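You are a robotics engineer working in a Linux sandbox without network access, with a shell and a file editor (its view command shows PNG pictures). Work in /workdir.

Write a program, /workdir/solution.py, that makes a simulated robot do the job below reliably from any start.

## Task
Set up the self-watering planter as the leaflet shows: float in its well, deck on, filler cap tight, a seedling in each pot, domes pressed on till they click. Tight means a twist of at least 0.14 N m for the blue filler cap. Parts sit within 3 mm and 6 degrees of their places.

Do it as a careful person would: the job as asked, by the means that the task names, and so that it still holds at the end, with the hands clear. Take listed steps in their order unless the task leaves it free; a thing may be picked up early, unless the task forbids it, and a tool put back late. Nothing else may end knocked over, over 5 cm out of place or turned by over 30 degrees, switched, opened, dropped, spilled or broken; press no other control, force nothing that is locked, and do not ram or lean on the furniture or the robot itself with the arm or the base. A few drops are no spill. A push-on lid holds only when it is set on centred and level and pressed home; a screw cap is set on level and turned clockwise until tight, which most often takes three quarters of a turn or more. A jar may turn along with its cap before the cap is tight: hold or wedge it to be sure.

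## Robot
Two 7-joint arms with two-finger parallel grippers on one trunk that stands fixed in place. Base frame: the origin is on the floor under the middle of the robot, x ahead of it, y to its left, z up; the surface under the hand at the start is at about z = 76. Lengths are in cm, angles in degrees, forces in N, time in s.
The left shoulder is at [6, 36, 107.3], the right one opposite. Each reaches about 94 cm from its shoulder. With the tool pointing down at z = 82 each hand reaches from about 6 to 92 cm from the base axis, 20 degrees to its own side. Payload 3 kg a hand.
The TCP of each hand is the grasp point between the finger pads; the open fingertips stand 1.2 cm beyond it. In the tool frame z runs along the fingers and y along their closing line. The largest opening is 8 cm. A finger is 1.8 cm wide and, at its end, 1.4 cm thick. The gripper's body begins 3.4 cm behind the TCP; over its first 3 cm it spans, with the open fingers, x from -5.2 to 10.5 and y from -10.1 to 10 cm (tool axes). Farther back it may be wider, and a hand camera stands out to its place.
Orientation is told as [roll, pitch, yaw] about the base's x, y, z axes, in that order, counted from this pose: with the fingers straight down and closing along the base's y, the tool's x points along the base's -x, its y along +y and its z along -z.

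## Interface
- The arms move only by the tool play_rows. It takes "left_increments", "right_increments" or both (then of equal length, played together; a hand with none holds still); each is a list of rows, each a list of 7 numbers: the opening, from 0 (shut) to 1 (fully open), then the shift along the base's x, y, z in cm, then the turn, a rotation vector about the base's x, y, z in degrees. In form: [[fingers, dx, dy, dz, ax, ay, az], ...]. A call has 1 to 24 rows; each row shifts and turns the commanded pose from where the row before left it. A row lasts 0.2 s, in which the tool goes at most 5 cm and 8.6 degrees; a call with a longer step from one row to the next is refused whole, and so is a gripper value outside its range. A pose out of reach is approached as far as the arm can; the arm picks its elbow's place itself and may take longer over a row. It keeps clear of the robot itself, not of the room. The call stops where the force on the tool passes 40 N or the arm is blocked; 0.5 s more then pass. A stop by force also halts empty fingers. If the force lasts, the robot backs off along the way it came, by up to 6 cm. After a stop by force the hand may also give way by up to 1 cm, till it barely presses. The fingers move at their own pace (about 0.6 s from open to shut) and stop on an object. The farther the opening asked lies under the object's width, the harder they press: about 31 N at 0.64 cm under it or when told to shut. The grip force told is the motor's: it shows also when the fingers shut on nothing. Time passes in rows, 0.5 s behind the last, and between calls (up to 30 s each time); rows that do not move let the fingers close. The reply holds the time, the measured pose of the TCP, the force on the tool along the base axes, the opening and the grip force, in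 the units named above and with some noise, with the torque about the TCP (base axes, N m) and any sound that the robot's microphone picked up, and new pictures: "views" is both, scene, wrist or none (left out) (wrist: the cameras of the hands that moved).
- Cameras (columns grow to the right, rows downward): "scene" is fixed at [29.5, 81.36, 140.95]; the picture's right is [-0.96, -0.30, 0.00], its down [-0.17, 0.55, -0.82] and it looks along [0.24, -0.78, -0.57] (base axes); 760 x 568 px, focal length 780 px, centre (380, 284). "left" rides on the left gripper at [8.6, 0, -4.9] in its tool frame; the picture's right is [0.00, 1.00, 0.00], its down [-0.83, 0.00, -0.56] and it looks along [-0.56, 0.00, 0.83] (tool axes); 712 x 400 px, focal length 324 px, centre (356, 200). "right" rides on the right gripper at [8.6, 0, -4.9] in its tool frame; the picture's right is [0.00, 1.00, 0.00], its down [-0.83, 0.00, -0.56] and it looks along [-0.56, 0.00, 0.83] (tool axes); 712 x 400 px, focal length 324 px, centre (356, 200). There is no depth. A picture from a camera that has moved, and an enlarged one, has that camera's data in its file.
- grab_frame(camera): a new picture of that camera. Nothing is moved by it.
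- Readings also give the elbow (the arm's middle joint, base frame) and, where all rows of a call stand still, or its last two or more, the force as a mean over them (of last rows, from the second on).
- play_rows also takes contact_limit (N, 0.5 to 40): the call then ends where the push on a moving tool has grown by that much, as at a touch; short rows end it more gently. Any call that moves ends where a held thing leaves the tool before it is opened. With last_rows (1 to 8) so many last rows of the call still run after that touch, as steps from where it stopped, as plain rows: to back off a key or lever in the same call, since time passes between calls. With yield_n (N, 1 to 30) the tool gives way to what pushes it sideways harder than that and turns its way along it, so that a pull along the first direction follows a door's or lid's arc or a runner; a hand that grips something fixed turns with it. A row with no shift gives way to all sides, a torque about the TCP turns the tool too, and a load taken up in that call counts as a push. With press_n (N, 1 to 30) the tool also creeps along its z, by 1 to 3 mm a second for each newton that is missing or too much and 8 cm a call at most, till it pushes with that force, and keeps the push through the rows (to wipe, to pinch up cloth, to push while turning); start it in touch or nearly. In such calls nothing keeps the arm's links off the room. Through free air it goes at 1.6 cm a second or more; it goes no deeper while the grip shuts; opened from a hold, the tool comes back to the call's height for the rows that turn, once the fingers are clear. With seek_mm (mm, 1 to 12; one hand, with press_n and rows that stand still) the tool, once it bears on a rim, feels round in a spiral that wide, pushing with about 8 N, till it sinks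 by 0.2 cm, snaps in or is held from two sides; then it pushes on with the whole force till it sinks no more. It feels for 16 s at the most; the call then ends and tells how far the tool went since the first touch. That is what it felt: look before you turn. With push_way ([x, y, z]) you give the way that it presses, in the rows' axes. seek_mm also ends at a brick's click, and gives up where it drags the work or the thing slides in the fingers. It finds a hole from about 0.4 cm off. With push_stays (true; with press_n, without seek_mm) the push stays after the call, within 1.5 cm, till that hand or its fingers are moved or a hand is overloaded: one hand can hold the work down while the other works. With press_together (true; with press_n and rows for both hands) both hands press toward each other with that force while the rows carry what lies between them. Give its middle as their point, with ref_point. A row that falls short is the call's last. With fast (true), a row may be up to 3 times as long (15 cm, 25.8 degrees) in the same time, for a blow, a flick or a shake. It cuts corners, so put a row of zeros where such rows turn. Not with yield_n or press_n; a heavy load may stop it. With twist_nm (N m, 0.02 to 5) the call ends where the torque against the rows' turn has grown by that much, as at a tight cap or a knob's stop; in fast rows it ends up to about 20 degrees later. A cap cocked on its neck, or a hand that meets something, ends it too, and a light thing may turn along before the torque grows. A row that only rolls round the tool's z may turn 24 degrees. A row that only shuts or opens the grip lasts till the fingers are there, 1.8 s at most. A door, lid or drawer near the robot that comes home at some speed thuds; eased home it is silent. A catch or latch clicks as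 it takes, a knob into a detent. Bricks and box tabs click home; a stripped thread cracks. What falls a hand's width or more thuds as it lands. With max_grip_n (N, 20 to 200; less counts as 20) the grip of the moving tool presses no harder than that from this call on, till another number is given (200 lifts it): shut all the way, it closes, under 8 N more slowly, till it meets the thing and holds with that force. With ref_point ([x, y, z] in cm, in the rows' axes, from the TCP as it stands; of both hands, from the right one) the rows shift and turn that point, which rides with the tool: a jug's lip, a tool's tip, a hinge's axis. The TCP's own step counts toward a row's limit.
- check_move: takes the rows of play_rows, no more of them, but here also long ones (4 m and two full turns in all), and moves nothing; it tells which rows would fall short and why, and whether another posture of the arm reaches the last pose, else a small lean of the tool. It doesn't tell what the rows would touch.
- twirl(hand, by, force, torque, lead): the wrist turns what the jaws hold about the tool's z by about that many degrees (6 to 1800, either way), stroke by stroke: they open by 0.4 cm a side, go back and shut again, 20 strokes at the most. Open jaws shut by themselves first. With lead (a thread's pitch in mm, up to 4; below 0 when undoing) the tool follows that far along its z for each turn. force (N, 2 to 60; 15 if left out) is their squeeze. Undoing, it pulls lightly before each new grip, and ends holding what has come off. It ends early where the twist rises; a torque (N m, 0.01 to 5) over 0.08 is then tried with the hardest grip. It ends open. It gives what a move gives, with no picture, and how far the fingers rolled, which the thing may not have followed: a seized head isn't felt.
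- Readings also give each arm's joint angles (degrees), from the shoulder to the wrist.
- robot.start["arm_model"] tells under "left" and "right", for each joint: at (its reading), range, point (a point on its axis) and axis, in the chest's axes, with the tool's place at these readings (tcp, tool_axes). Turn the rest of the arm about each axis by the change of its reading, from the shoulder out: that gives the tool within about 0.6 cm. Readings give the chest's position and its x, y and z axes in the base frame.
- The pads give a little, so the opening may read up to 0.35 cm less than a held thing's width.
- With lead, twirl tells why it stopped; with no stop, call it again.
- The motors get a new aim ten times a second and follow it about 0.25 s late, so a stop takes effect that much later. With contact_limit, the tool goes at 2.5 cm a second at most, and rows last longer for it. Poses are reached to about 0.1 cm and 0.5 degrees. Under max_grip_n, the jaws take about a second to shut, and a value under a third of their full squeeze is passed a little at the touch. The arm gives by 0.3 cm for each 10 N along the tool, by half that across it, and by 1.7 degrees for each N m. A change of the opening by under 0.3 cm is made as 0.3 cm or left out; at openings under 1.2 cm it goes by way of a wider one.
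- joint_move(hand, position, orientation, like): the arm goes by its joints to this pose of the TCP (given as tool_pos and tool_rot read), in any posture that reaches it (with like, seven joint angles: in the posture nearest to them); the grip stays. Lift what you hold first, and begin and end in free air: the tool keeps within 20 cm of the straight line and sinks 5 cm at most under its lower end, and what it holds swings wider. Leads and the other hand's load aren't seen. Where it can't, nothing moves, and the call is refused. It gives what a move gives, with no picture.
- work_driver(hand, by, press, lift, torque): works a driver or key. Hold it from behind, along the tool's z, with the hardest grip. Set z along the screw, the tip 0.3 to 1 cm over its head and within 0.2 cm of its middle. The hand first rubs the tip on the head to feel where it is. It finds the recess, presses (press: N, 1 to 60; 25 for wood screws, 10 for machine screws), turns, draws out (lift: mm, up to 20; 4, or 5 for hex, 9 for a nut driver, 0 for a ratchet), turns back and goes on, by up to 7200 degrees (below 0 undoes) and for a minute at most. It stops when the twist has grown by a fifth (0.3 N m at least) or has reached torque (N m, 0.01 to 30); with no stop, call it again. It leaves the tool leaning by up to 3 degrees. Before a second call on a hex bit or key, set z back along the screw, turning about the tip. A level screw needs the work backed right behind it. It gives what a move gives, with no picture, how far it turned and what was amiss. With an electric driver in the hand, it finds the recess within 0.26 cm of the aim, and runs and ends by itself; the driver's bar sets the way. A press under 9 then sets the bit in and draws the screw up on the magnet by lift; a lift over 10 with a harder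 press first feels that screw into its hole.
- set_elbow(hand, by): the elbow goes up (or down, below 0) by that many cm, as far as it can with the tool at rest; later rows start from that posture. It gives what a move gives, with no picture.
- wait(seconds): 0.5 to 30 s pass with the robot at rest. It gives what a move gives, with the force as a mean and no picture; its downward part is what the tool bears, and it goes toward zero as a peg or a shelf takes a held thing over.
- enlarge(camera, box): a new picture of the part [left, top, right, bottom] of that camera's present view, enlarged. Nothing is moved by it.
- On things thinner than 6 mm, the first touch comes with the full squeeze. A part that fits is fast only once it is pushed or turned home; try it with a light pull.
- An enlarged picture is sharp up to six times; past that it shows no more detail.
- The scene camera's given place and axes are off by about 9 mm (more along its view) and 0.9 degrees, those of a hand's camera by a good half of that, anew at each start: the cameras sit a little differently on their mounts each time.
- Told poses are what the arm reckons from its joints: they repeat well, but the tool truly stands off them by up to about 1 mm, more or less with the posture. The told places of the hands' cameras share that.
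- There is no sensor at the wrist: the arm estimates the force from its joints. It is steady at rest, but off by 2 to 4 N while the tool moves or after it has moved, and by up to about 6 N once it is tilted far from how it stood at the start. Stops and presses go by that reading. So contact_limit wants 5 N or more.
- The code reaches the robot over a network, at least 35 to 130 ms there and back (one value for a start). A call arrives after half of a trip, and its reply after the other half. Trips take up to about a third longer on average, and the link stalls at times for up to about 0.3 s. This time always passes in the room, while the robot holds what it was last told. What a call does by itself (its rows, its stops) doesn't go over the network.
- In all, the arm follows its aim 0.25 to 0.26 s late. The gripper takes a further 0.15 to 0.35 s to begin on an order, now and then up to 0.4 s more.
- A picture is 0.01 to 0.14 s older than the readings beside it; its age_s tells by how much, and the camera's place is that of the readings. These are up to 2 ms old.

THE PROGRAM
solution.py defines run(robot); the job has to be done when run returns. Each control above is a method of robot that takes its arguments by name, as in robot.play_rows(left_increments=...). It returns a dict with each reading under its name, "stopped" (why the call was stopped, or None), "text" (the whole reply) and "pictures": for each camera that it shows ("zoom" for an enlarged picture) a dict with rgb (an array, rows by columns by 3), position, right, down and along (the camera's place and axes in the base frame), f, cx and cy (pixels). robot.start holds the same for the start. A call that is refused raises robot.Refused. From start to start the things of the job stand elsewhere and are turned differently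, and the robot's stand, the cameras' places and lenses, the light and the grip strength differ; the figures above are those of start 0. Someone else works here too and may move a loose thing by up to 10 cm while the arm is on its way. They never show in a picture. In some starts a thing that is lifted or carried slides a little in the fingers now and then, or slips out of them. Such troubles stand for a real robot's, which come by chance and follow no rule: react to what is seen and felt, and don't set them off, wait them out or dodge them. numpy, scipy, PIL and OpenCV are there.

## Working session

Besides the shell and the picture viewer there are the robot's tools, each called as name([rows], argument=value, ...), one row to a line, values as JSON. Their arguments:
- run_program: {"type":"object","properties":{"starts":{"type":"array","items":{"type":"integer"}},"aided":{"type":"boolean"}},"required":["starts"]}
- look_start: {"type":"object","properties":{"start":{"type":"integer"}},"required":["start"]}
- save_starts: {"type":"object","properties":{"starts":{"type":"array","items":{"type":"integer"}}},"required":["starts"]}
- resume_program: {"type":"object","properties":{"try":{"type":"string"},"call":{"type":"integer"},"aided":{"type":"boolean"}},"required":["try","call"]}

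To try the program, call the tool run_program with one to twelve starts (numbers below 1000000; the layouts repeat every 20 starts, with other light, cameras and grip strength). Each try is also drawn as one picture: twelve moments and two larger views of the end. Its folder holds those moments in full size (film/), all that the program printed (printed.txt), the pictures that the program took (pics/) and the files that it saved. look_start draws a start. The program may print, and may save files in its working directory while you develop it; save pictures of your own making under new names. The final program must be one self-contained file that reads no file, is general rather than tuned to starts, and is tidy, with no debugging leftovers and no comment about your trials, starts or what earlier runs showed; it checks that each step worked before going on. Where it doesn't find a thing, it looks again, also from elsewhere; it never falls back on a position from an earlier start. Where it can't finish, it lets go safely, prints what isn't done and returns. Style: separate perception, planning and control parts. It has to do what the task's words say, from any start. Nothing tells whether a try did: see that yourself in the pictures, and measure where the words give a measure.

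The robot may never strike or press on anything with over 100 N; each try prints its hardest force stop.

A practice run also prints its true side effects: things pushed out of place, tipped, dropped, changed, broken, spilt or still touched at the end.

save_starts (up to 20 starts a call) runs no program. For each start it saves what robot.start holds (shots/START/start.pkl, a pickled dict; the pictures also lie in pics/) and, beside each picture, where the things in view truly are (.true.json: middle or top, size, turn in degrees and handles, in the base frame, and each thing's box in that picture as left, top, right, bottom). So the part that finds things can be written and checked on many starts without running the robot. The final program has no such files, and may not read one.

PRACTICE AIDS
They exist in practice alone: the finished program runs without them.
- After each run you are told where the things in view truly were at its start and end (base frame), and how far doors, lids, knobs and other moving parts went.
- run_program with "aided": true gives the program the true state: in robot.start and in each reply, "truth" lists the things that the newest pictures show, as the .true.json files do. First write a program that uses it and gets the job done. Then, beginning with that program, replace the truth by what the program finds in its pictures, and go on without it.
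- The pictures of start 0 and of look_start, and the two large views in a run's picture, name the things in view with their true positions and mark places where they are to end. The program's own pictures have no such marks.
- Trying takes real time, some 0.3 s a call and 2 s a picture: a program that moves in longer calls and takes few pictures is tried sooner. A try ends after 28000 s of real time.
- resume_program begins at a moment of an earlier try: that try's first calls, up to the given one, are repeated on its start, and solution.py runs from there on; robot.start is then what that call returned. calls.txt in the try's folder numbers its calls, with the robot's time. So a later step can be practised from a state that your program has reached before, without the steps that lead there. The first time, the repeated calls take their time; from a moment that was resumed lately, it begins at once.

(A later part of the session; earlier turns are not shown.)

```bash
cd /workdir && cat src/60_arm.py src/20_views.py src/22_fit.py
```

```text
# ======================================================================================================
# Control: one arm, its gripper and its camera
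# ======================================================================================================

class Arm:
    """Sends rows to one arm and keeps its readings. What it holds (load) rides with it, at hold in the tool frame."""

    GRIP_N, MOST_ROWS = 20, 24

    def __init__(self, robot, hand):
        self.robot, self.hand = robot, hand
        self.kinematics, self.camera = Kinematics(hand, robot.start), Camera()
        self.load = self.hold = self.grips = None
        self.snaps, self.attempts, self.leaning = 0, 0, False
        self.read(robot.start)
        self.order = min(self.opening, 8.0)
        self.lens = View(self.camera, robot.start["pictures"][hand], self.pose, self.opening)
        self.eye = self.pose.inverse() @ self.lens.told
        self.home = Pose([38, 48 * SIDE[hand], 108], TOOL_DOWN)

    def read(self, reply):
        R = Rotation.from_euler("xyz", reply[f"{self.hand}_tool_rot"], degrees=True).as_matrix()
        self.pose = Pose(reply[f"{self.hand}_tool_pos"], R @ TOOL_DOWN)
        self.opening = reply[f"{self.hand}_opening"]
        self.force = np.array(reply[f"{self.hand}_contact_force"])
        self.joints = np.array(reply[f"{self.hand}_joint angles"])
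        if self.load:
            self.load.pose = self.pose @ self.hold

    def call(self, control, **arguments):
        try:
            reply = getattr(self.robot, control)(**arguments)
        except self.robot.Refused as refusal:
            raise Trouble(f"{control} was refused: {refusal}") from refusal
        self.read(reply)
        self.snaps += "snap" in str(reply.get("heard"))
        return reply

    def rows(self, poses):
        return [[self.order / 8, *map(float, b.p - a.p), *map(float, turn_vector(b.R @ a.R.T))]
                for a, b in zip([self.pose] + poses, poses)]

    def play(self, poses, **options):
        """Moves through the poses, a row for each; returns the last reply."""
        rows = self.rows(poses)
        for first in range(0, len(rows), self.MOST_ROWS):
            reply = self.call("play_rows", **{f"{self.hand}_increments": rows[first:first + self.MOST_ROWS]}, **options)
            was_leaning, self.leaning = self.leaning, "leant on" in reply["text"]
            if self.leaning and not was_leaning:
                raise Trouble(f"the {self.hand} arm brushed against something")
            if reply["stopped"]:
                break
        if self.load and reply["stopped"]:
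            self.call("wait", seconds=1.0)
        if self.load and self.opening < self.grips.width / 2 - 0.1:
            load, self.load = self.load, None
            raise Lost(load, f"the {load.name} slipped out of the fingers")
        return reply

    def path(self, waypoints, step, turn_step, eased=False):
        return [pose for a, b in zip([self.pose] + waypoints, waypoints)
                for pose in self.kinematics.between(a, b, step, turn_step, eased)]

    def can_follow(self, waypoints):
        """Asks the robot whether it reaches all along that way from its present posture."""
        rows = self.rows(self.path(waypoints, 40, 50))
        try:
            return "every row is in reach" in self.robot.check_move(**{f"{self.hand}_increments": rows})["text"]
        except self.robot.Refused:
            return False

    def follow(self, waypoints, step=4.8):
        """Moves through free air. After a push the arm aims deeper than it stands, so a miss is made up for."""
        goal = waypoints[-1]
        reply = self.play(self.path(waypoints, step, 8.3, eased=True) + [goal])
        if not reply["stopped"] and 0.4 < self.pose.off(goal)[0] < 2.5:
            reply = self.play(self.path([goal], step, 8.3) + [goal])
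        if reply["stopped"] or self.pose.off(goal)[0] > 1.0:
            raise Trouble(f"the {self.hand} arm did not get where it should: {reply['stopped'] or 'it fell short'}")

    def usual_joints(self):
        return self.kinematics.solve(self.pose.p[None], self.pose.R[None])[0][0]

    def wound_up(self, by):
        """Whether a joint stands that far from the posture that the plans reckon with."""
        return abs(self.joints - self.usual_joints()).max() > by

    def unwind(self):
        orientation = Rotation.from_matrix(self.pose.R @ TOOL_DOWN).as_euler("xyz", degrees=True)
        self.call("joint_move", hand=self.hand, position=self.pose.p.tolist(), orientation=orientation.tolist(),
                  like=self.usual_joints().tolist())

    def settle(self, pose):
        """Goes to a pose close by, and corrects what is left."""
        self.follow([pose], 2.0)
        for _ in range(2):
            if np.any(np.greater(self.pose.off(pose), (0.025, 0.15))):
                self.follow([pose])

    def feel(self, *stages, limit=6.0):
        """Moves through (pose, cm a row) stages till the tool touches something; returns the reply."""
        poses = [self.pose]
        for pose, step in stages:
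            poses += self.kinematics.between(poses[-1], pose, step, 3.0)
        return self.play(poses[1:], contact_limit=limit)

    def press(self, force, rows=6, **options):
        return self.play([self.pose] * rows, press_n=force, **options)

    def twirl(self, by, torque, pitch):
        """Turns what lies between the fingers; returns how far they rolled, and whether it came to bear that torque."""
        text = self.call("twirl", hand=self.hand, by=by, force=25, torque=torque, lead=pitch)["text"]
        self.order = self.opening
        rolled = re.search(r"fingers rolled: -?([\d.]+)", text)
        return float(rolled[1]) if rolled else 0.0, "torque asked" in text

    def open_to(self, opening):
        self.order = opening
        self.play([self.pose] * 2, max_grip_n=self.GRIP_N)

    def aimed(self, point, yaw, lean, distance):
        """The tool pose at which the camera looks at the point from that distance."""
        R = tool_rotation(yaw, lean)
        return Pose(point - R @ self.eye.along(distance).p, R)

    def look(self, points=None):
        """A picture of all that the camera sees, or an enlarged one of the given points."""
        if points is None:
            reply = self.robot.grab_frame(camera=self.hand)
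        else:
            size = self.lens.size
            pixels = self.lens.pixels((self.pose @ self.eye @ self.camera.mount).to_local(points)).clip(0, size)
            half = size / 2 * np.clip(np.max(np.ptp(pixels, axis=0) / size) * 1.1, 1 / 6, 0.995)
            centre = np.clip((pixels.min(axis=0) + pixels.max(axis=0)) / 2, half, size - half)
            reply = self.robot.enlarge(camera=self.hand, box=[*map(float, centre - half), *map(float, centre + half)])
        return View(self.camera, next(iter(reply["pictures"].values())), self.pose, self.opening)


# ======================================================================================================
# Perception: pictures
# ======================================================================================================

FINGER = Shape("finger", (-1.3, -0.1, -0.9), (1.3, 1.9, 1.5))
FINGER_ROOT = Shape("finger", (-1.5, 0.0, -4.0), (1.5, 3.2, -0.5))

# Ranges of the measures in View.hues, which are logarithms: ratios of the channels, and the brightness.
COLOURS = {
    "pale": dict(warm=(-0.4, 0.4), purple=(-0.2, 0.2), light=(4.6, 9)),
    "grey blue": dict(warm=(-0.3, -0.03), purple=(-0.17, 0.1), light=(4.2, 9)),
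    "white": dict(warm=(-0.02, 0.35), purple=(-0.17, 0.15), light=(4.5, 9)),
    "wood": dict(warm=(0.45, 1.7), purple=(-0.45, -0.06), light=(4.1, 9)),
    "blue": dict(red=(-9, -0.14), blue=(0.14, 9)),
    "green": dict(red=(-9, -0.12), blue=(-0.55, -0.04), purple=(-9, -0.22)),
    "leaf": dict(red=(-9, -0.12), blue=(-9, -0.5)),
    "red": dict(red=(0.36, 9), crimson=(0.3, 9)),
    "clay": dict(red=(0.38, 1.0), purple=(0.0, 0.6), light=(3.2, 9)),
    "soil": dict(red=(0.0, 0.52), blue=(-0.55, 0.05), light=(0, 4.05)),
}
BOARD_COLOUR = np.array([5.06, 5.18, 5.22], np.float32)


def ramp(x, low, high):
    return np.clip((x - low) / (high - low), 0, 1)


class Camera:
    """What is learned about one hand's camera: how it truly sits on its mount, and its colour cast."""

    def __init__(self):
        self.mount = Pose()
        self.cast = np.zeros(3, np.float32)

    def balance(self, view):
        """Takes the cast from the work board, which is the bluest of the pale surfaces."""
        pale = view.colour("pale", 1) > 0.9
        if pale.sum() > 500:
            logs = np.log(view.smooth(1)[pale] + 6)
            warm = logs[:, 0] - logs[:, 2]
            self.cast = np.median(logs[warm <= np.percentile(warm, 25)], axis=0) - BOARD_COLOUR
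        view.maps.clear()


class View:
    """One picture of a hand's camera, and the measurements that are made in it."""

    DIRECTIONS = 8

    def __init__(self, camera, picture, tool, opening):
        axes = np.c_[picture["right"], picture["down"], picture["along"]]
        self.camera, self.tool = camera, tool
        self.told = Pose(picture["position"], Rotation.from_matrix(axes).as_matrix())
        self.f, self.centre = picture["f"], np.array([picture["cx"], picture["cy"]]) - 0.5
        self.rgb = np.asarray(picture["rgb"], np.uint8)[..., :3]
        self.size = np.array(self.rgb.shape[1::-1])
        self.fingers = [Thing(shape, tool @ Pose(side * opening / 2 * EY, np.diag([side, side, 1])))
                        for side in (1, -1) for shape in (FINGER, FINGER_ROOT)]
        self.maps = {}

    @property
    def eye(self):
        return self.remembered(self.camera.mount, lambda: self.told @ self.camera.mount)

    def pixels(self, seen):
        """Pixels of points that are given in the camera's frame."""
        return self.f * seen[..., :2] / np.maximum(seen[..., 2:], 0.1) + self.centre

    def project(self, points):
        return self.pixels(self.eye.to_local(points))

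    def scale(self, point):
        """Pixels to the centimetre at that point."""
        return self.f / max(self.eye.to_local(point)[2], 1.0)

    def shows(self, points, others=()):
        """Which points lie in the picture and are not covered by the fingers or by other things."""
        pixels, eye = self.project(points), self.eye.p
        shown = np.all((pixels > 3) & (pixels < self.size - 4), axis=-1)
        column, row = pixels[shown].astype(int).T
        by_fingers = not self.clear_of(self.fingers, 0)[row, column].all()
        for other in (*(self.fingers if by_fingers else ()), *others):
            if shown.any():
                shown[shown] = ~other.hides(points[shown], eye)
        return shown

    def outline(self, thing, others=()):
        """The thing's edge points that show, with their pixels and the edges' normals in the picture."""
        points, tangents = thing.outline(self.eye.p)
        shown = self.shows(points, [other for other in others if other is not thing])
        if thing.shape.round:
            column, row = (self.project(points[shown]) / 4).astype(int).T
            shown[shown] = self.colour("leaf", 2)[row, column] < 0.15
        points, pixels = points[shown], self.project(points[shown])
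        along = unit(self.project(points + 0.01 * tangents[shown]) - pixels)
        return points, pixels, np.c_[-along[:, 1], along[:, 0]]

    def remembered(self, key, make):
        if key not in self.maps:
            self.maps[key] = make()
        return self.maps[key]

    def smooth(self, level):
        """The picture, halved that many times."""
        if level == 0:
            return self.remembered(0, lambda: cv2.GaussianBlur(self.rgb.astype(np.float32), (0, 0), 0.7))
        return self.remembered(level, lambda: cv2.pyrDown(self.smooth(level - 1)))

    def edges_near(self, pixels, normals, reach):
        """How far along each normal the likeliest edge lies, within reach pixels, and whether there is one."""
        level = int(np.clip(np.log2(reach / 3), 0, 3))
        reach = reach / 2 ** level
        steps = span(reach + 1, 0.5)
        along = np.c_[normals[:, 1], -normals[:, 0]]
        taps = []
        for aside in (-1.5, 0, 1.5):
            at = np.float32(pixels[:, None] / 2 ** level + steps[:, None] * normals[:, None] + aside * along[:, None])
            taps.append(cv2.remap(self.smooth(level), at, None, cv2.INTER_LINEAR, borderMode=cv2.BORDER_REPLICATE))
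        colours = sum(taps) / 3
        slope = norm(colours[:, 2:] - colours[:, :-2])
        before, here, after = slope[:, :-2], slope[:, 1:-1], slope[:, 2:]
        contrast = here / (norm(colours[:, 2:-2]) + 20)
        straight = here > 0.6 * norm(taps[2] - taps[0])[:, 2:-2]
        peak = (here >= after) & (here > before) & (contrast > 0.02) & (here > np.clip(np.percentile(slope, 35), 1.2, 2.5)) & straight
        merit = peak * np.sqrt(contrast.clip(max=0.3)) * np.exp(-(steps[2:-2] / reach) ** 2)
        best = np.arange(len(pixels)), merit.argmax(axis=1)
        between = 0.25 * (before - after)[best] / np.minimum((before - 2 * here + after)[best], -1e-6)
        return (steps[2:-2][best[1]] + between) * 2 ** level, merit[best] > 0

    def edge_map(self, level):
        """For each pixel and direction, how near a clear edge of that direction lies (0 to 255)."""
        def make():
            picture = self.smooth(level)
            dx, dy = (cv2.Sobel(picture, -1, *order) / (norm(picture)[..., None] + 25) / 8 for order in ((1, 0), (0, 1)))
            strongest = np.argmax(dx ** 2 + dy ** 2, axis=2)[..., None]
            dx, dy = (np.take_along_axis(d, strongest, 2)[..., 0] for d in (dx, dy))
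            ridge = cv2.Canny(np.int16(dx * 1e4), np.int16(dy * 1e4), 100, 150, L2gradient=True) > 0
            power = dx ** 2 + dy ** 2
            clear, angle = ridge * power / (power + 0.025 ** 2), np.arctan2(dy, dx)
            layers = []
            for k in range(self.DIRECTIONS):
                layer = np.uint8(255 * clear * (4 * np.cos(2 * (angle - k * np.pi / self.DIRECTIONS)) - 2.5).clip(0, 1))
                wider = [np.uint8(share * cv2.dilate(layer, cv2.getStructuringElement(cv2.MORPH_ELLIPSE, (n, n))))
                         for n, share in ((3, 0.85), (5, 0.45))]
                layers.append(np.maximum.reduce([layer, *wider]))
            return np.stack(layers, axis=-1)
        return self.remembered(("edges", level), make)

    def cells(self, points, shifts, level):
        """Rows and columns, at that level, of the points under each of the shifts, and which lie in the picture."""
        eye = self.eye
        x, y, z = np.float32(eye.to_local(points)).T[:, None] + np.float32(shifts @ eye.R).T[..., None]
        near = np.float32(self.f / 2 ** level) / np.maximum(z, 1)
        row, column = ((c * near + np.float32(o / 2 ** level + 0.5)).astype(np.int32) for c, o in zip((y, x), self.centre[::-1]))
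        rows, columns = self.smooth(level).shape[:2]
        inside = (row >= 0) & (row < rows) & (column >= 0) & (column < columns)
        return row * inside, column * inside, inside

    def level_for(self, point, tolerance):
        return int(np.clip(np.rint(np.log2(tolerance * self.scale(point) / 1.5)), 0, 4))

    def edge_scores(self, thing, shifts, tolerance, others=(), most=90):
        """How well the thing's edges meet the picture's under each shift, and the number of points tried."""
        points, _, normals = self.outline(thing, others)
        every = len(points) // most + 1
        level = self.level_for(thing.middle, tolerance)
        direction = np.rint(np.arctan2(normals[::every, 1], normals[::every, 0]) / np.pi * self.DIRECTIONS).astype(int)
        row, column, inside = self.cells(points[::every], shifts, level)
        met = self.edge_map(level)[row, column, direction % self.DIRECTIONS] * inside
        return met.sum(axis=1) * (every / 255), len(points)

    def hues(self):
        unclipped = ramp(self.smooth(0).min(axis=2, keepdims=True), 240, 215)
        r, g, b = np.moveaxis(np.log(self.smooth(0) + 6) - self.camera.cast * unclipped, 2, 0)
        return dict(red=r - g, blue=b - g, warm=r - b, purple=r + b - 2 * g, crimson=r + 1.5 * b - 2.5 * g,
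                    light=g, whiteness=np.minimum(r, b))

    def colour(self, name, level, scale=8.0):
        """How much each pixel looks like that colour, from 0 to 1; a line is judged at scale pixels to the cm."""
        if name.startswith("not "):
            return 1 - self.colour(name[4:], level, scale)
        width = 2 * int(0.6 * 1.3 ** np.rint(np.log(scale) / np.log(1.3))) + 1 if name == "white line" else 0

        def pyramid():
            hues = self.hues()
            if width:
                ridge = cv2.morphologyEx(hues["whiteness"], cv2.MORPH_TOPHAT, np.ones((width, width), np.uint8))
                likeness = cv2.dilate(ramp(ridge, 0.08, 0.22) * ramp(abs(hues["warm"]), 0.6, 0.4), np.ones((3, 3)))
            else:
                margins = [np.minimum(hues[measure] - low, high - hues[measure]) / (0.15 if measure == "light" else 0.04)
                           for measure, (low, high) in COLOURS[name].items()]
                likeness = np.prod(ramp(np.array(margins), -1, 1), axis=0)
            levels = itertools.accumulate(range(3), lambda picture, _: cv2.pyrDown(picture), initial=likeness)
            return [np.uint8(255 * picture + 0.5) for picture in levels]
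        return self.remembered((name, width), pyramid)[level] * np.float32(1 / 255)

    def colour_scores(self, thing, shifts, tolerance):
        """For each of the thing's colour patches and each shift: the summed likeness, and the share in view."""
        level = max(self.level_for(thing.middle, tolerance) - 1, 0)
        scores = []
        for name, points in thing.shape.patches:
            row, column, inside = self.cells(thing.pose.to_world(points), shifts, level)
            inside &= self.clear_of(self.fingers, level)[row, column]
            likeness = self.colour(name, level, self.scale(thing.middle))[row, column]
            scores.append([(likeness * inside).mean(axis=1), inside.mean(axis=1)])
        return np.array(scores)

    def clear_of(self, things, level):
        """The pixels on which none of those things shows."""
        def make():
            mask = np.ones(self.smooth(level).shape[:2], np.uint8)
            for thing in things:
                seen = self.eye.to_local(thing.skin)
                corners = self.pixels(seen[seen[:, 2] > 1]) / 2 ** level
                if len(corners):
                    cv2.fillConvexPoly(mask, cv2.convexHull(np.int32(np.rint(corners))), 0)
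            return mask > 0
        return self.remembered((level, *(thing.pose for thing in things)), make)


# ======================================================================================================
# Perception: exact places, by fitting the models' edges to the pictures
# ======================================================================================================

class Belief:
    """Where a thing is expected before it is measured: spreads in cm and degrees along the given axes."""

    def __init__(self, pose, shift=1.0, tilt=10.0, axes=np.eye(3)):
        self.pose = pose
        self.weights = np.kron(np.eye(2), axes.T) / np.r_[np.ones(3) * shift, np.ones(3) * tilt][:, None]

    def error(self, pose):
        return np.r_[pose.p - self.pose.p, turn_vector(pose.R @ self.pose.R.T)]


class Fit:
    """Moves things, and cameras on their mounts, till the things' edges lie on those in the pictures."""

    VIEW_SPREAD = 0.04

    def __init__(self, things, views, others=(), beliefs=None, cameras=(), shifts=None):
        self.things, self.views, self.others, self.cameras = list(things), views, others, list(cameras)
        self.beliefs = beliefs or [Belief(thing.pose) for thing in things]
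        self.shifts = np.zeros((len(views), 3)) if shifts is None else np.array(shifts)
        self.first_shift = 6 * (len(self.things) + len(self.cameras))

    def run(self, *reaches):
        for reach in reaches:
            self.step(reach)
        return self

    def measurements(self, reach):
        """Edge offsets in pixels, their slopes by all unknowns, and how far they were sought."""
        for (i, thing), (j, view) in itertools.product(enumerate(self.things), enumerate(self.views)):
            points, _, normals = view.outline(thing, self.others)
            if len(points) < 5:
                continue
            eye, sought = view.eye, max(reach * view.scale(thing.middle), 1.5)
            seen = eye.to_local(points + self.shifts[j])
            offsets, found = view.edges_near(view.pixels(seen), normals, sought)
            slope = view.f / seen[:, 2:] * np.c_[normals, -np.sum(normals * seen[:, :2], axis=1) / seen[:, 2]]
            by_place = slope @ eye.R.T
            J = np.zeros((len(points), self.first_shift + self.shifts.size))
            J[:, 6 * i:6 * i + 6] = np.c_[by_place, np.radians(np.cross(points - thing.pose.p, by_place))]
            J[:, self.first_shift + 3 * j:][:, :3] = by_place
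            if view.camera in self.cameras:
                k = 6 * (len(self.things) + self.cameras.index(view.camera))
                J[:, k:k + 6] = -np.c_[slope, np.radians(np.cross(seen, slope))]
            yield offsets[found], J[found], np.full(found.sum(), sought)

    def step(self, reach):
        found = list(self.measurements(reach))
        if not found:
            return
        offsets, J, sought = (np.concatenate(part) for part in zip(*found))
        beliefs = self.beliefs + [Belief(Pose(), 0.7, 0.7)] * len(self.cameras)
        poses = [thing.pose for thing in self.things] + [camera.mount for camera in self.cameras]
        stiffness = block_diag(*(b.weights.T @ b.weights for b in beliefs), np.eye(self.shifts.size) / self.VIEW_SPREAD ** 2)
        error = np.concatenate([b.error(pose) for b, pose in zip(beliefs, poses)] + [self.shifts.ravel()])
        change = np.zeros(J.shape[1])
        for _ in range(4):
            weights = 1 / ((0.3 * sought) ** 2 + (offsets - J @ change) ** 2)
            weighted = J.T * weights
            change = np.linalg.solve(weighted @ J + stiffness, weighted @ offsets - stiffness @ error)
        changes = change[:self.first_shift].reshape(-1, 6)
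        for thing, by in zip(self.things, changes):
            thing.pose = Pose(thing.pose.p + by[:3], turn(by[3:]) @ thing.pose.R)
        for camera, by in zip(self.cameras, changes[len(self.things):]):
            camera.mount = camera.mount @ Pose(by[:3], turn(by[3:]))
        self.shifts += change[self.first_shift:].reshape(-1, 3)

    def support(self, within=0.06):
        """The share of the edge points in view that have an edge of the picture right beside them."""
        hits = total = 0
        for thing, (view, shift) in itertools.product(self.things, zip(self.views, self.shifts)):
            points, _, normals = view.outline(thing, self.others)
            if len(points):
                near = max(within * view.scale(thing.middle), 0.8)
                offsets, found = view.edges_near(view.project(points + shift), normals, 2 * near)
                hits, total = hits + np.sum(found & (abs(offsets) < near)), total + len(points)
        return hits / (total + 10)
```

```bash
cd /workdir && cat dev/replay.py; echo ------; cat dev/hook.py; echo -----; cat dev/mkfault.py; echo ----; cat dev/brief.sh; ls runs | tail -20
```

```text
"replay.py RUN [own] [calls...] : runs the program against a logged try; draws the last fit made after each given call"
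import sys,glob,os,pickle
os.environ['OMP_NUM_THREADS']='1';os.environ['OPENBLAS_NUM_THREADS']='1'
RUN=sorted(glob.glob(f'/workdir/runs/{sys.argv[1]}*'))[0];ARG=sys.argv[2:]
if 'own' in ARG: ARG.remove('own');exec(compile(open(RUN+'/solution.py').read(),'sol','exec'))
else:
    for _f in sorted(glob.glob('/workdir/src/[0-9]*.py'))+['/workdir/dev/hook.py']: exec(compile(open(_f).read(),_f,'exec'))
_s=open('/workdir/dev/lib.py').read();exec(_s[_s.index('def draw'):])
WANT=[int(a) for a in ARG if a.isdigit()];FITS={};STATE={}
class End(BaseException): pass
class Replay:
    class Refused(Exception): pass
    def __init__(s): s.start,s.log=pickle.load(open(RUN+'/log.pkl','rb'));s.i=0
    def __getattr__(s,name):
        def call(**k):
            if s.i>=len(s.log) or (WANT and s.i>=max(WANT)): raise End
            while s.log[s.i][0]!=name or (name=='play_rows' and set(k)!=set(s.log[s.i][1])):
                if name=='check_move': return dict(text='every row is in reach')
                if name=='play_rows' and s.log[s.i][0]!='check_move' and not (s.log[s.i][0]=='play_rows' and len(s.log[s.i][1])==1): _LOG.append(None) if 0 else 0;return s.last
                s.i+=1;_LOG.append(('skip',))
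                if s.i>=len(s.log): raise End
            r=s.log[s.i][2];s.i+=1
            if isinstance(r,str): raise s.Refused(r)
            if 'left_tool_pos' in r: s.last=r
            return {**r,'pictures':{c:{**p,'rgb':cv2.imdecode(p['rgb'],-1)} for c,p in r['pictures'].items()}}
        return call
def keep(r,s,*b):
    if len(_LOG) in WANT: FITS.setdefault((len(_LOG),s.shape.name,id(s.views[-1]),len(s.views)),[]).append((r,s.views,[Thing(o.shape,o.pose) for o in s.others]))
after(Search,'fitted',keep)
after(Job,'__init__',lambda r,s,*a:STATE.update(job=s))
_T['echo']=True
if 'quiet' in ARG: _print=lambda *a:None
try: _run(Spy(Replay()))
except (End,RuntimeError): pass
import builtins;print=builtins.print
def overlays():
    ims=[]
    for k,c in FITS.items():
        t,vs,oth=max(c,key=lambda c:c[0].score)
        if len(vs)==1 or 'all' in ARG:
            for v in vs[-2:]:
                im=draw(v,[t],oth);cv2.putText(im,f'{k[0]} {k[1]} s{t.score:.2f} m{t.match:.2f} t{t.pose.tilt:.0f}',(4,16),0,.55,(255,255,0),2);ims.append(im)
    return ims
if WANT and sys.argv[0].endswith('replay.py'): save(overlays(),2,1 if len(FITS)<7 else .8)
------


# ---------------- development hooks (not part of the final program) ----------------
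import pickle, time, traceback
np.set_printoptions(precision=2, suppress=True, linewidth=200)
_LOG, _T = [], {'truth': [], 't': 0}
_NAMES = {'white planter trough': TROUGH, 'cork float': FLOAT, 'green planter deck': DECK, 'small clay pot': POT, 'basil seedling plug': PLUG, 'clear dome': DOME, 'blue filler cap': CAP}
_OUT = []
def say(*a):
    _OUT.append(' '.join(map(str, ('%5.0f' % _T['t'], len(_LOG), *a))))
    if _T.get('echo'): _print(_OUT[-1])
_print = print
def print(*a):
    say('!!', *a); _T.get('echo') or _print(len(_LOG), *a)
    k = str(a[0]).split(':')[0]; _T[k] = _T.get(k, 0) + 1
    if _T[k] > 3 or _T['t'] > 1900: raise RuntimeError('dev abort')
class Spy:
    def __init__(s, robot): s.robot, s.start, s.Refused = robot, robot.start, robot.Refused
    def __getattr__(s, name):
        def call(**k):
            t0, s0 = time.time(), _T['t']
            try: r = getattr(s.robot, name)(**k)
            except s.Refused as e:
                _LOG.append((name, k, str(e))); say('REFUSED', name, e); raise
            _LOG.append((name, k, {**r, 'pictures': {c: {**p, 'rgb': cv2.imencode('.png', np.asarray(p['rgb']))[1]} for c, p in (r.get('pictures') or {}).items()}}))
            if r.get('truth'): _T['truth'] = r['truth']
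            _T['t'] = r.get('time_s', _T['t']); _T.setdefault('wall', []).append((name, time.time() - t0, _T['t'] - s0, len(k.get('left_increments') or k.get('right_increments') or [])))
            extra = [l for l in r['text'].split('\n') if l.strip() and not l.startswith(('left_', 'right_', 'chest', 'time_s', 'stops so far')) and 'joints allow' not in l]
            if name not in ('grab_frame', 'enlarge') and extra and 'every row is in reach' not in r['text']:
                h = k.get('hand') or ('left' if 'left_increments' in k else 'right')
                say('  ', name, {a: b for a, b in k.items() if 'incr' not in a}, ' / '.join(extra).replace("; the commanded pose now lies on the row's line, as far along as the tool got", '')[:330], r.get(h + '_tool_pos'), r.get(h + '_contact_force'))
            return r
        return call
def terr(t):
    c = [q for q in _T['truth'] if _NAMES.get(q['name']) is t.shape]
    if not c: return ''
    q = min(c, key=lambda q: norm(t.middle - q['centre']))
    return f" err{t.middle - q['centre']} tilt {t.pose.tilt:.1f}/{q['tilt']}" + ('' if t.shape.round else f" yaw{wrap(t.pose.yaw - q['yaw']):.1f}")
def after(cls, name, f):
    old = getattr(cls, name)
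    def new(*a, **k):
        r = old(*a, **k); f(r, *a, **k); return r
    setattr(cls, name, new)
def before(cls, name, f):
    old = getattr(cls, name)
    def new(*a, **k):
        f(*a, **k); return old(*a, **k)
    setattr(cls, name, new)
def tool_text(arm, t):
    c = arm.kinematics.coordinates(t.p, t.R); return f'{c[:3].round(1)} y{c[6]:.0f} l{c[3:5].round()}'
_F = []
after(Search, 'fitted', lambda r, *a: _F.append(r))
def best(shape):
    c = [t for t in _F if t.shape is shape]; _F[:] = [t for t in _F if t.shape is not shape]
    t = max(c, key=lambda t: t.score, default=None); return f's{t.score:.2f} m{t.match:.2f} n{len(c)}' if t else ''
before(World, 'refit', lambda *a: _F.clear())
before(World, 'refit_planter', lambda *a: _F.clear())
after(World, 'refit', lambda r, w, t, v: say('  refit', t.name, len(v), best(t.shape), t.middle, f't{t.pose.tilt:.0f}', terr(t)))
after(World, 'refit_planter', lambda r, w, v: say('  planter', [f'{f.match:.2f}' for f in _F], terr(w.one(TROUGH))) or _F.clear())
before(World, 'seen_in', lambda *a: _F.clear())
after(World, 'seen_in', lambda r, w, s, t, v: say('  seen_in', t.name, r, [(round(f.score, 2), round(f.match, 2), s.pose.to_local(f.pose.p).round(2).tolist(), round(angle_between(f.pose.axis, s.up).item(), 1)) for f in (max(_F[:len(_F) // 2], key=lambda f: f.match), max(_F[len(_F) // 2:], key=lambda f: f.match))]))
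after(World, 'refit_base', lambda r, w, t, a: say('  base', t.name, [f'{f.match:.2f}' for f in _F], t.middle, terr(t)))
after(World, 'find_again', lambda r, w, t, v: say('  found again', t.name, best(t.shape), t.middle, round(t.pose.yaw), terr(t)))
after(World, 'find_parts', lambda r, w, sh, v, c, h: say('  parts', sh.name, [(t.middle.round(1).tolist(), round(t.score, 2), round(t.pose.tilt)) for t in w.loose(sh)], 'doubt', len(r)))
after(World, 'find_large', lambda r, w, *a: say('  large', [(t.name, t.middle.round(1).tolist(), round(t.score, 2), round(t.pose.yaw), round(t.pose.tilt)) for t in w.things]))
after(Search, 'held', lambda r, s, pose, tool: say('  held', r.name, f'm{r.match:.2f}', 'slid', (r.middle - pose.to_world(r.shape.middle)) @ tool.R, turn_vector(r.pose.R @ pose.R.T) @ tool.R, terr(r)))
before(Handler, 'take', lambda s, p: say('take', p.arm.hand, p.thing.name, f'cost {p.cost:.1f}', tool_text(p.arm, p.thing.pose @ p.grip), '->', p.goal.p.round(1), f'tilt {p.thing.pose.tilt:.0f}>{p.goal.tilt:.0f}'))
after(Handler, 'lower', lambda r, s, arm, seat, tool: say('  lowered', f'left {r:.2f}', 'off', arm.pose.p - tool.p, 'F', arm.force, 'op', arm.opening, 'dq %.0f' % abs(arm.joints - arm.kinematics.solve(arm.pose.p[None], arm.pose.R[None])[0]).max()))
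before(Job, 'attempt', lambda s, name, *a, **k: say('==', name))
after(Arm, 'unwind', lambda r, a: say('  unwound', a.hand, a.joints.round()))
_run = run
def run(robot):
    t0 = time.time()
    try: _run(Spy(robot))
    except Exception as e: say(traceback.format_exc()); _print(e if 'dev abort' in str(e) else traceback.format_exc()[-600:])
    finally:
        if not _T.get('echo'):
            open('trace.txt', 'w').write('\n'.join(_OUT) + '\n'); pickle.dump((dict(robot.start), _LOG), open('log.pkl', 'wb')); pickle.dump(_T.get('wall'), open('wall.pkl', 'wb'))
        _print('calls', len(_LOG), 'pictures', sum(l[0] in ('grab_frame', 'enlarge') for l in _LOG), 'sim %.0f real %.0f cpu %.0f' % (_T['t'], time.time() - t0, time.process_time()))
-----
"mkfault.py START:fault,fault ... -> dev/fault.py"
import sys,pickle
T={}
for a in sys.argv[1:]:
    s,f=a.split(':');st=pickle.load(open(f'/workdir/shots/{s}/start.pkl','rb'));T[tuple(st['left_tool_pos'])]=f.split(',')
open('/workdir/dev/fault.py','w').write('''
_FT=%r
_FAULTS=[]
def _init(r, job, robot):
    _FAULTS[:] = next((f for p, f in _FT.items() if norm(np.array(p) - robot.start['left_tool_pos']) < .3), []); say('faults', _FAULTS)
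after(Job, '__init__', _init)
def _fault(name):
    if name in _FAULTS:
        _FAULTS.remove(name); say('FAULT', name); return True
_lower = Handler.lower
def lower(s, arm, seat, tool):
    if seat.shape is DOME and seat.base.shape is POT and len(s.world.loose(DOME)) == 1 and _fault('domeoff'): tool = tool.shifted(np.array([.3, .1, 0]))
    return _lower(s, arm, seat, tool)
Handler.lower = lower
def _moved(w, t, d, yaw=0):
    w.shift(t, Pose(t.pose.p + np.array([*d, 0]), turn(yaw * EZ) @ t.pose.R))
def _step(job, name, *a, **k):
    w = job.world
    if name == 'put the float in its well' and _fault('float'): _moved(w, w.one(FLOAT), (-5, 3))
    if name == 'put the float in its well' and _fault('trough0'): _moved(w, w.one(TROUGH), (-4, 5), 12)
    if name == 'put the deck on' and _fault('deck'): _moved(w, w.one(DECK), (-1, -6), 10)
    if name == 'screw the filler cap tight' and _fault('trough1'): _moved(w, w.one(TROUGH), (3, -6), -10)
    if name == 'screw the filler cap tight' and _fault('cap'): _moved(w, w.one(CAP), (-7, -2))
    if name == 'put pot 3 in' and _fault('pot'): _moved(w, w.loose(POT)[0], (-6, 6))
    if name == 'put seedling 2 in' and _fault('trough2'): _moved(w, w.one(TROUGH), (-1, 6.4), 3)
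    if name == 'put seedling 3 in' and _fault('plug'): _moved(w, w.loose(PLUG)[0], (-2, 2))
    if name == 'press dome 2 on' and _fault('trough3'): _moved(w, w.one(TROUGH), (2.5, 1), 0)
    if name == 'press dome 3 on' and _fault('dome'): _moved(w, w.loose(DOME)[0], (-8, -4))
before(Job, 'attempt', _step)
''' % T)
----
#!/bin/bash
# brief trace: troubles, stops, plans
for r in "$@"; do echo "#### $r"; grep -E '!!|take |leant|REFUSED|Traceback|stopped in row|unwound|found again|parts |False|twirl|heard|fell|short' /workdir/runs/$r/trace.txt | grep -v "changed by as much" | sed -e "s/'push_way': \[[^]]*\]//" -e "s/{'hand': '[a-z]*', 'by': 360, 'force': 25, 'torque': 0.25, 'lead': 3}//" | cut -c1-${W:-170}; done
020_start11
020_start12
020_start3
020_start5
020_start6
020_start7
021_start10
021_start11
021_start12
021_start16
021_start17
021_start2
021_start4
022_start12
022_start13
022_start17
022_start18
022_start19
022_start2
022_start4
```

```bash
cd /workdir && cat src/00_geometry.py src/26_clutter.py src/40_kinematics.py; W=200 dev/brief.sh 022_start13 022_start4
```

```text
"""Set up the self-watering planter: float, deck, filler cap, pots, seedlings, domes.

Parts of this file, in order: geometry, part models, perception, planning, control, the job.
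Lengths are in cm, angles in degrees, forces in N, all in the robot's base frame unless said otherwise.
"""
import itertools
import re
from contextlib import contextmanager
from functools import partial

import cv2
import numpy as np
from scipy import ndimage
from scipy.linalg import block_diag
from scipy.spatial.transform import Rotation

# ======================================================================================================
# Geometry
# ======================================================================================================

EX, EY, EZ = np.eye(3)
TOOL_DOWN = np.diag([-1.0, 1.0, -1.0])
HANDS = ("left", "right")
SIDE = {"left": 1, "right": -1}


def norm(v, axis=-1):
    return np.linalg.norm(v, axis=axis)


def unit(v):
    v = np.asarray(v, float)
    return v / np.maximum(norm(v), 1e-9)[..., None]


def wrap(angle):
    return (angle + 180.0) % 360.0 - 180.0


def turn(vector):
    """Rotation matrix (or matrices) of a rotation vector in degrees."""
    return Rotation.from_rotvec(np.array(vector, float), degrees=True).as_matrix()


def turn_vector(matrix):
    return Rotation.from_matrix(matrix).as_rotvec(degrees=True)


def angle_between(a, b):
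    return np.degrees(np.arccos(np.clip(np.sum(unit(a) * unit(b), axis=-1), -1, 1)))


def swing(a, b):
    """The shortest rotation vector that takes direction a to direction b."""
    axis = np.cross(a, b) + 1e-9 * EX
    return unit(axis) * angle_between(a, b)[..., None]


def tool_rotation(yaw, lean=0.0):
    """Tool pointing down, turned by yaw; a positive lean lowers the camera's side."""
    return turn(yaw * EZ) @ turn(-lean * EY) @ TOOL_DOWN


def grid(*axes):
    return np.stack(np.meshgrid(*axes, indexing="ij"), axis=-1).reshape(-1, len(axes)).astype(float)


def span(half, step):
    """Evenly spaced values around zero."""
    n = int(round(half / step))
    return np.arange(-n, n + 1) * step


def box_distance(points, low, high):
    d = np.maximum(np.asarray(low, np.float32) - points, points - np.asarray(high, np.float32))
    return norm(np.maximum(d, 0)) + np.minimum(d.max(axis=-1), 0)


class Pose:
    """A place p and a rotation R, whose columns are the frame's axes."""

    def __init__(self, p=(0, 0, 0), R=None):
        self.p = np.array(p, float)
        self.R = np.eye(3) if R is None else np.array(R, float)

    def __matmul__(self, other):
        return Pose(self.p + self.R @ other.p, self.R @ other.R)

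    def inverse(self):
        return Pose(-self.R.T @ self.p, self.R.T)

    def to_world(self, points):
        return np.asarray(points) @ self.R.T + self.p

    def to_local(self, points):
        return (np.asarray(points) - self.p) @ self.R

    def shifted(self, by):
        return Pose(self.p + by, self.R)

    def along(self, distance):
        """Shifted along its own z."""
        return self.shifted(distance * self.axis)

    def aligned(self, axis):
        """Turned the shortest way till its z has that direction."""
        return Pose(self.p, turn(swing(self.axis, axis)) @ self.R)

    def off(self, other):
        """The distance and the angle to another pose."""
        return norm(self.p - other.p), norm(turn_vector(self.R @ other.R.T))

    def at_height(self, z):
        return Pose([self.p[0], self.p[1], z], self.R)

    @property
    def axis(self):
        return self.R[:, 2]

    @property
    def tilt(self):
        return float(angle_between(self.axis, EZ))

    @property
    def yaw(self):
        return float(np.degrees(np.arctan2(self.R[1, 0], self.R[0, 0])))


class Trouble(Exception):
    """A step went wrong in a way that a new look and a new try may mend."""


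class Lost(Trouble):
    """A thing isn't where it was thought to be."""

    def __init__(self, thing, message):
        super().__init__(message)
        self.thing = thing


# ======================================================================================================
# Perception: things that are no part of the job
# ======================================================================================================

class Clutter:
    """The room that other things may take up: what the pictures don't show to be in front of a known surface."""

    CELL, LOW, SIZE = 1.5, np.array([33.0, -78.0, TABLE_Z + 1.0]), np.array([54, 105, 32])

    def __init__(self):
        self.points = self.LOW + self.CELL * grid(*map(np.arange, self.SIZE))
        self.seen, self.bare = np.zeros((2, len(self.points)), np.float32)
        self.explained = np.zeros(len(self.points), bool)
        self.distances, self.open_table = np.full(self.SIZE, 99.0), np.zeros(self.SIZE[:2], bool)

    def add(self, view, known):
        large = [thing for thing in known if not thing.shape.round]
        backdrop = np.maximum.reduce([view.colour(name, 1) for name in ("pale", "green")]) * ~view.clear_of(large, 1)
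        bare = cv2.erode(np.uint8(backdrop + view.colour("wood", 1) > 0.4), np.ones((5, 5), np.uint8))
        row, column, inside = (a[0] for a in view.cells(self.points, np.zeros((1, 3)), 1))
        inside &= view.clear_of(view.fingers + [thing for thing in known if thing.shape.round], 1)[row, column]
        for thing in large:
            behind = inside & ~view.clear_of([thing], 1)[row, column]
            inside[behind] = ~thing.hides(self.points[behind], view.eye.p)
        self.seen += inside
        self.bare += inside * bare[row, column]

    def conclude(self, known):
        """Keeps the suspect room that is joined to the table or was often seen; less so, the unseen room above it."""
        for thing in known:
            points = self.points if thing.shape is LEAFLET else self.points * [1, 1, 0] + thing.middle * EZ
            self.explained |= thing.distance(points) < (0.5 if thing.shape is BOARD else 2.2)
        seen, bare, explained = (a.reshape(self.SIZE) for a in (self.seen, self.bare, self.explained))
        unrefuted = bare < 0.05 * seen + 0.1
        labels = ndimage.label(unrefuted & (seen > 4) & ~explained, np.ones((3, 3, 3)))[0]
        often = np.flatnonzero(np.bincount(labels[seen > 8]) > 3)
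        taken = np.isin(labels, [*labels[..., 0].flat, *often]) & (labels > 0)
        above = np.logical_or.accumulate(ndimage.binary_opening(taken, np.ones((2, 2, 1))), axis=2)
        unseen = ndimage.binary_opening(unrefuted & (seen <= 4), np.ones((3, 3, 3))) & above
        self.open_table = (bare[..., 0] > 0.6 * seen[..., 0]) & (seen[..., 0] > 1)
        self.distances = np.minimum(self.distances_to(taken), self.distances_to(unseen) + 1.5)

    def distances_to(self, room):
        if not room.any():
            return np.full(self.SIZE, 99.0)
        return self.CELL * (ndimage.distance_transform_edt(~room) - ndimage.distance_transform_edt(room) + room)

    def cells(self, points):
        return tuple(np.moveaxis(np.rint((points - self.LOW) / self.CELL).astype(int).clip(0, self.SIZE - 1), -1, 0))

    def distance(self, points):
        return np.maximum(self.distances[self.cells(points)], self.LOW[0] - points[..., 0])

    def is_open(self, points):
        """Whether the table was seen to be bare at those points."""
        return self.open_table[self.cells(points)[:2]] & (points[..., 0] > self.LOW[0])


# ======================================================================================================
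# Planning: the arm's reach
# ======================================================================================================

# Balls on the tool's axis (z, radius), and in the bent forearm (back from the wrist, inward, radius).
WRIST_BALLS = np.array([(-12, 4.8), (-16, 4.8), (-20, 4.8), (-25, 4.8)])
FOREARM_BALLS = np.array([(0, -1, 5.5), (0, 7, 5.2), (7, 9, 4.2), (13, 8, 4.5), (19, 4.5, 5.5), (26, 0, 6), (33, 0, 6.5)])
BALL_RADII = np.r_[WRIST_BALLS[:, -1], FOREARM_BALLS[:, -1]]


class Kinematics:
    """One arm's joints, from the model that the robot tells. Works on many poses at once."""

    def __init__(self, hand, start):
        model = start["arm_model"][hand]
        chest = Pose(start["chest position"], np.array(start["chest axes"]).T)
        self.side = SIDE[hand]
        self.rest = np.array(model["at"])
        self.limits = np.array(model["range"])
        self.points = chest.to_world(model["point"])
        self.axes = unit(np.array(model["axis"]) @ chest.R.T)
        self.tool = chest @ Pose(model["tcp"], Rotation.from_matrix(np.array(model["tool_axes"]).T).as_matrix())

    def forward(self, q):
        """TCP places and rotations, and the joints' points and axes, for joint angles (n, 7)."""
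        R, t = np.tile(np.eye(3), (len(q), 1, 1)), np.zeros((len(q), 3))
        points, axes = [], []
        for j in range(7):
            points.append(R @ self.points[j] + t)
            axes.append(R @ self.axes[j])
            R = R @ turn((q[:, j:j + 1] - self.rest[j]) * self.axes[j])
            t = points[-1] - R @ self.points[j]
        return R @ self.tool.p + t, R @ self.tool.R, np.stack(points, 1), np.stack(axes, 1)

    def balls(self, q):
        """The centres of the balls that fill the wrist and the forearm, for joint angles (n, 7)."""
        p, R, points, axes = self.forward(q)
        wrist = p[:, None] + WRIST_BALLS[:, :1] * R[:, None, :, 2]
        forearm = points[:, 5:6] + self.side * (FOREARM_BALLS[:, :1] * axes[:, 4:5] - FOREARM_BALLS[:, 1:2] * axes[:, 5:6])
        return np.concatenate([wrist, forearm], axis=1)

    def coordinates(self, p, R):
        """Tool poses as rows of place, swing from straight down, and yaw counted within the wrist's range."""
        lean = swing(-EZ, R[..., 2])
        level = turn(-lean) @ R
        yaw = np.degrees(np.arctan2(-level[..., 1, 0], -level[..., 0, 0]))
        out = p - self.points[0]
        middle = np.degrees(np.arctan2(out[..., 1], out[..., 0])) + self.side * self.limits[6].mean()
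        return np.concatenate([p, lean, (middle + wrap(yaw - middle))[..., None]], axis=-1)

    @staticmethod
    def poses(coordinates):
        return coordinates[..., :3], turn(coordinates[..., 3:6]) @ turn(coordinates[..., 6:] * EZ) @ TOOL_DOWN

    def solve(self, p, R):
        """Joint angles for tool poses, followed from the rest posture, and the degrees left to the nearest limit."""
        q = np.tile(self.rest, (len(p), 1))
        first, last = self.coordinates(self.tool.p, self.tool.R), self.coordinates(p, R)
        for share in np.r_[np.linspace(0, 1, 15)[1:], np.ones(5)]:
            aim_p, aim_R = self.poses(first + share * (last - first))
            now_p, now_R, points, axes = self.forward(q)
            miss = np.c_[(aim_p - now_p) / 30, np.radians(turn_vector(aim_R @ now_R.transpose(0, 2, 1)))]
            J = np.concatenate([np.cross(axes, now_p[:, None] - points) / 30, axes], axis=2)
            step = J @ np.linalg.solve(J.transpose(0, 2, 1) @ J + 2e-3 * np.eye(6), miss[..., None])
            q = q + np.degrees(np.clip(step[..., 0], -0.6, 0.6))
        room = np.minimum(q - self.limits[:, 0], self.limits[:, 1] - q).min(axis=1)
        room = np.minimum.reduce([room, q[:, 3] - 38, 125 - abs(q[:, 4]), q[:, 5] + 5])
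        return q, np.where(norm(miss) < 0.01, room, -90.0)

    def reaches(self, pose, room=4.0):
        return self.solve(pose.p[None], pose.R[None])[1][0] > room

    def between(self, a, b, step, turn_step, eased=False):
        """The tool poses after a, up to b, no farther apart than the given steps; eased, they start and end slowly."""
        first, last = self.coordinates(a.p, a.R), self.coordinates(b.p, b.R)
        change = last - first
        turning = norm([norm(change[3:6]), change[6]]) * (1 + 0.3 * (norm(change[3:6]) > 5))
        for n in itertools.count(1):
            sizes = np.minimum(0.3 * np.minimum(np.arange(1, n + 1), np.arange(n, 0, -1)), 1) if eased else np.ones(n)
            if sizes.sum() >= max(norm(change[:3]) / step, turning / turn_step):
                shares = np.cumsum(sizes) / sizes.sum()
                return [Pose(p, R) for p, R in zip(*self.poses(first + shares[:, None] * change))]


#### 022_start13
  110 102   parts pot [([62.1, 19.3, 79.0], 0.84, 0), ([68.7, 16.2, 79.0], 0.84, 0), ([47.3, 15.9, 78.0], 0.76, 79)] doubt 0
  110 102   parts seedling [([62.1, 10.4, 80.3], 0.79, 0), ([68.7, 9.0, 80.3], 0.78, 0), ([46.5, 3.8, 77.6], 0.56, 84)] doubt 0
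  110 102   parts filler cap [([74.2, -22.0, 76.8], 0.85, 0)] doubt 0
  110 102   parts float [([78.7, -34.3, 78.8], 0.65, 0)] doubt 0
  110 102   parts dome [([51.7, -37.3, 79.5], 0.78, 0), ([65.1, -37.0, 79.4], 0.77, 0), ([77.2, -39.9, 78.4], 0.77, 0)] doubt 1
  110 102 take right trough cost 1.0 [ 56.9 -12.2  82.4] y87 l[-0.  0.] -> [ 55.6 -12.   77. ] tilt 0>0
  166 126 take right float cost 7.6 [ 78.6 -34.4  81.5] y45 l[ 14. -14.] -> [ 55.1 -21.9  77.9] tilt 0>0
  201 151 take right deck cost 5.8 [ 67.3 -10.8  79.6] y0 l[-0. -0.] -> [ 55.7 -11.6  82.4] tilt 0>0
  234 176 take right filler cap cost 4.2 [ 74.2 -22.   77.4] y0 l[-0.  0.] -> [ 56.4 -27.7  83.9] tilt 0>0
  254 194 !! To screw the filler cap tight: the planter is no longer where it was seen.
  272 207 !! To screw the filler cap tight: the trough is not to be found.
  290 220 !! To screw the filler cap tight: the trough is not to be found.
  309 233 !! To screw the filler cap tight: the trough is not to be found.
  309 233 Traceback (most recent call last):
Traceback (most recent call last):
#### 022_start4
  119 102   parts pot [([68.6, 26.3, 79.0], 0.86, 0), ([58.7, 34.4, 78.0], 0.83, 79), ([51.6, 33.7, 78.0], 0.8, 79)] doubt 0
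  119 102   parts seedling [([63.2, 16.7, 80.3], 0.83, 0), ([61.4, 25.0, 80.3], 0.8, 0), ([45.6, 23.5, 77.5], 0.55, 88)] doubt 1
  119 102   parts filler cap [([72.1, -20.1, 77.5], 0.76, 38)] doubt 0
  119 102   parts float [([62.5, -29.9, 79.8], 0.74, 0)] doubt 0
  119 102   parts dome [([75.7, -12.6, 78.2], 0.85, 0), ([75.9, -30.5, 78.3], 0.81, 0), ([49.5, -27.3, 79.0], 0.76, 18)] doubt 1
  119 102 take left trough cost 1.8 [49.1  0.8 82.4] y-90 l[0. 0.] -> [55.3  0.7 76.9] tilt 0>0
  180 126 take right float cost 6.7 [ 62.6 -29.9  82.5] y75 l[-10.   3.] -> [55.4 11.1 77.8] tilt 0>0
  223 153 take left deck cost 9.2 [67.3 -0.8 79.5] y0 l[ 0. -0.] -> [55.3  0.7 82.3] tilt 0>0
  275 186 take right filler cap cost 11.9 [ 72.5 -20.1  78.3] y-1 l[ -0. -12.] -> [55.3 11.2 83.9] tilt 38>0
  285 190   unwound left [ -8. -39. -11. 153.  -7.  66. -14.]
  326 215    play_rows {'press_n': 8, 'seek_mm': 3, } the right tool went since the first touch: [0.03, 0.02, -0.62] / stopped in row 6 (right hand): it sank and bears again, or is held from two sides
  380 239    twirl  fingers rolled: 360.0 / strokes: 3 [55.27, 11.2, 85.03] [0.7, -2.0, -1.3]
  419 240    twirl  fingers rolled: 319.0 / strokes: 4 / stopped: the twist at the wrist rose to the torque asked for [55.28, 11.26, 84.8] [1.1, -1.0, -1.4]
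  424 244 take left pot cost 3.5 [68.6 26.3 81.5] y0 l[-0.  0.] -> [55.2 -8.  79.8] tilt 0>0
  468 272 take left pot cost 6.7 [51.2 35.4 78.5] y106 l[-47. -13.] -> [41.6 36.1 76. ] tilt 79>0
  492 286 !! To put pot 2 in: the left arm finds no way.
  492 286 !! To put pot 2 in: the left arm finds no way.
  492 286 !! To put pot 2 in: the left arm finds no way.
  492 286 !! To put pot 2 in: the left arm finds no way.
  492 286 Traceback (most recent call last):
Traceback (most recent call last):
```

```bash
cd /workdir && cat dev/t23.py; echo; sed -n '/def draw/,$p' dev/lib.py; cat dev/t21.py; cat dev/mkworld.py
```

```text
import sys
exec(open('/workdir/dev/replay.py').read())
for k,c in FITS.items():
    print(k[:2],k[3],[(round(t.score,2),round(t.match,2),round(t.pose.tilt)) for t,_,_ in c])

def draw(v,things,others=None,check=True):
    im=v.rgb.copy()
    for t in things:
        P,px,n=v.outline(t,things if others is None else others)
        if not len(P): continue
        near=max(.06*v.scale(t.middle),.8);o,f=v.edges_near(px,n,2*near);ok=f&(abs(o)<near)
        for p,k in zip(px,ok): cv2.circle(im,(int(p[0]*16),int(p[1]*16)),14,(0,255,255) if k else (255,0,255),-1,cv2.LINE_AA,4)
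    return im
def save(ims,cols=2,sc=1,name='a'):
    ims=[cv2.resize(i,None,fx=sc,fy=sc,interpolation=cv2.INTER_AREA) for i in ims];ims+=[0*ims[0]]*(-len(ims)%cols)
    cv2.imwrite(f'/workdir/v/{name}.png',np.vstack([np.hstack(ims[i:i+cols]) for i in range(0,len(ims),cols)])[...,::-1])
def of(th,sh): return [t for t in th if t.shape is sh]
"true clearance of planned picks"
import re
__name__='x';exec(open('/workdir/dev/t10.py').read().split("if sys.argv[0].endswith('t10")[0])
def cyl(p,c,r,z0,z1):
    d=np.c_[np.hypot(p[:,0]-c[0],p[:,1]-c[1])-r,np.maximum(z0-p[:,2],p[:,2]-z1)];return norm(d.clip(0))+d.max(1).clip(max=0)
def true(p,b):
    p=p-[b[0],b[1],0]
    return dict(bottle=np.minimum(cyl(p,(25.5,-21),4.1,76,91),cyl(p,(25.5,-21),2,76,95.5)),base=box_distance(p,(20.6,-14,76),(40,-2,78.3)),head=box_distance(p,(20.6,-12,111.5),(36,-4,117.5)),tube=cyl(p,(26.5,-8),.5,95,112),
      pot=cyl(p,(.5,-46.5),4.5,76,85),handle=norm(p[:,None]-np.linspace([.5,-41,82.2],[.5,-33.2,83.7],12)).min(1)-.8,mill=np.min([box_distance(p,(15.6,-51.5,76),(32,-36.5,77.6)),cyl(p,(22.5,-44),4.2,76,93),cyl(p,(22.5,-44),6.2,93,99.5)],0))
def clear(arm,p,op,b):
    pts=np.vstack([p.to_world(x) for x,_ in hand_points(op)]);q=arm.kinematics.solve(p.p[None],p.R[None])[0];B=arm.kinematics.balls(q)[0]
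    return min([(v.min(),k) for k,v in true(pts,b).items()]+[((v-BALL_RADII).min(),k+'W') for k,v in true(B,b).items()])
if sys.argv[0].endswith('t21.py'):
 for s in map(int,sys.argv[1:]):
    W=perceived(s);r=FakeRobot(s);arms=[Arm(r,h) for h in HANDS];P=Planner(W);b=W.one(BOARD).middle;tr=W.one(TROUGH);out=[];t0=time.time()
    if not W.stands_firm(tr): tr.pose=P.firm_places(tr)[0]
    W.fitted=[tr]
    for sh,n in((FLOAT,1),(DECK,1),(CAP,1),(POT,3),(PLUG,3),(DOME,3)):
      for i in range(n):
        goal=W.seats(sh)[i].pose;t=W.loose(sh)[0]
        if sh in (FLOAT,CAP,DOME,DECK):
          pl=[p for t in W.loose(sh) for a in arms for p in P.transfers(a,t,[goal])]
          if not pl and sh.round: pl=[p for t in W.loose(sh) for a in arms for p in P.transfers(a,t,P.rests(t)) or P.transfers(a,t,P.rests(t,True))];out.append('ASIDE')
          if pl:
            p=min(pl,key=lambda p:p.cost);t=p.thing;g=t.pose@p.grip;c=min(clear(p.arm,g.along(-d),GRIPS[sh].opening,b) for d in (0,3,6,9))
            if c[0]<2 or re.search("l[3-9][0-9]>",desc(pl)): out.append(f'{sh.name[:2]} {desc(pl)} {c[1]} {c[0]:.1f}')
          else: out.append(sh.name+'NONE%.0f'%t.pose.tilt)
        t.pose=goal;W.fitted.append(t)
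    print(s,*out,'%.0fs'%(time.time()-t0),sep=' | ',flush=True)
"store the world after the survey of a run"
import sys,copyreg
for run in sys.argv[1:]:
    g={'__name__':'x'};sys.argv=['x',run,'quiet','103'];exec(open('/workdir/dev/replay.py').read(),g)
    W=g['STATE']['job'].world;names={id(v):k for k,v in g.items() if k.isupper()}
    g['pickle'].dump(([(names[id(t.shape)],t.pose.p,t.pose.R) for t in W.things],W.clutter.seen,W.clutter.bare),open('/workdir/dev/w%s.pkl'%run.split('start')[1],'wb'))
    print(run,[(t.name[:2],round(t.score,2)) for t in W.things])
```

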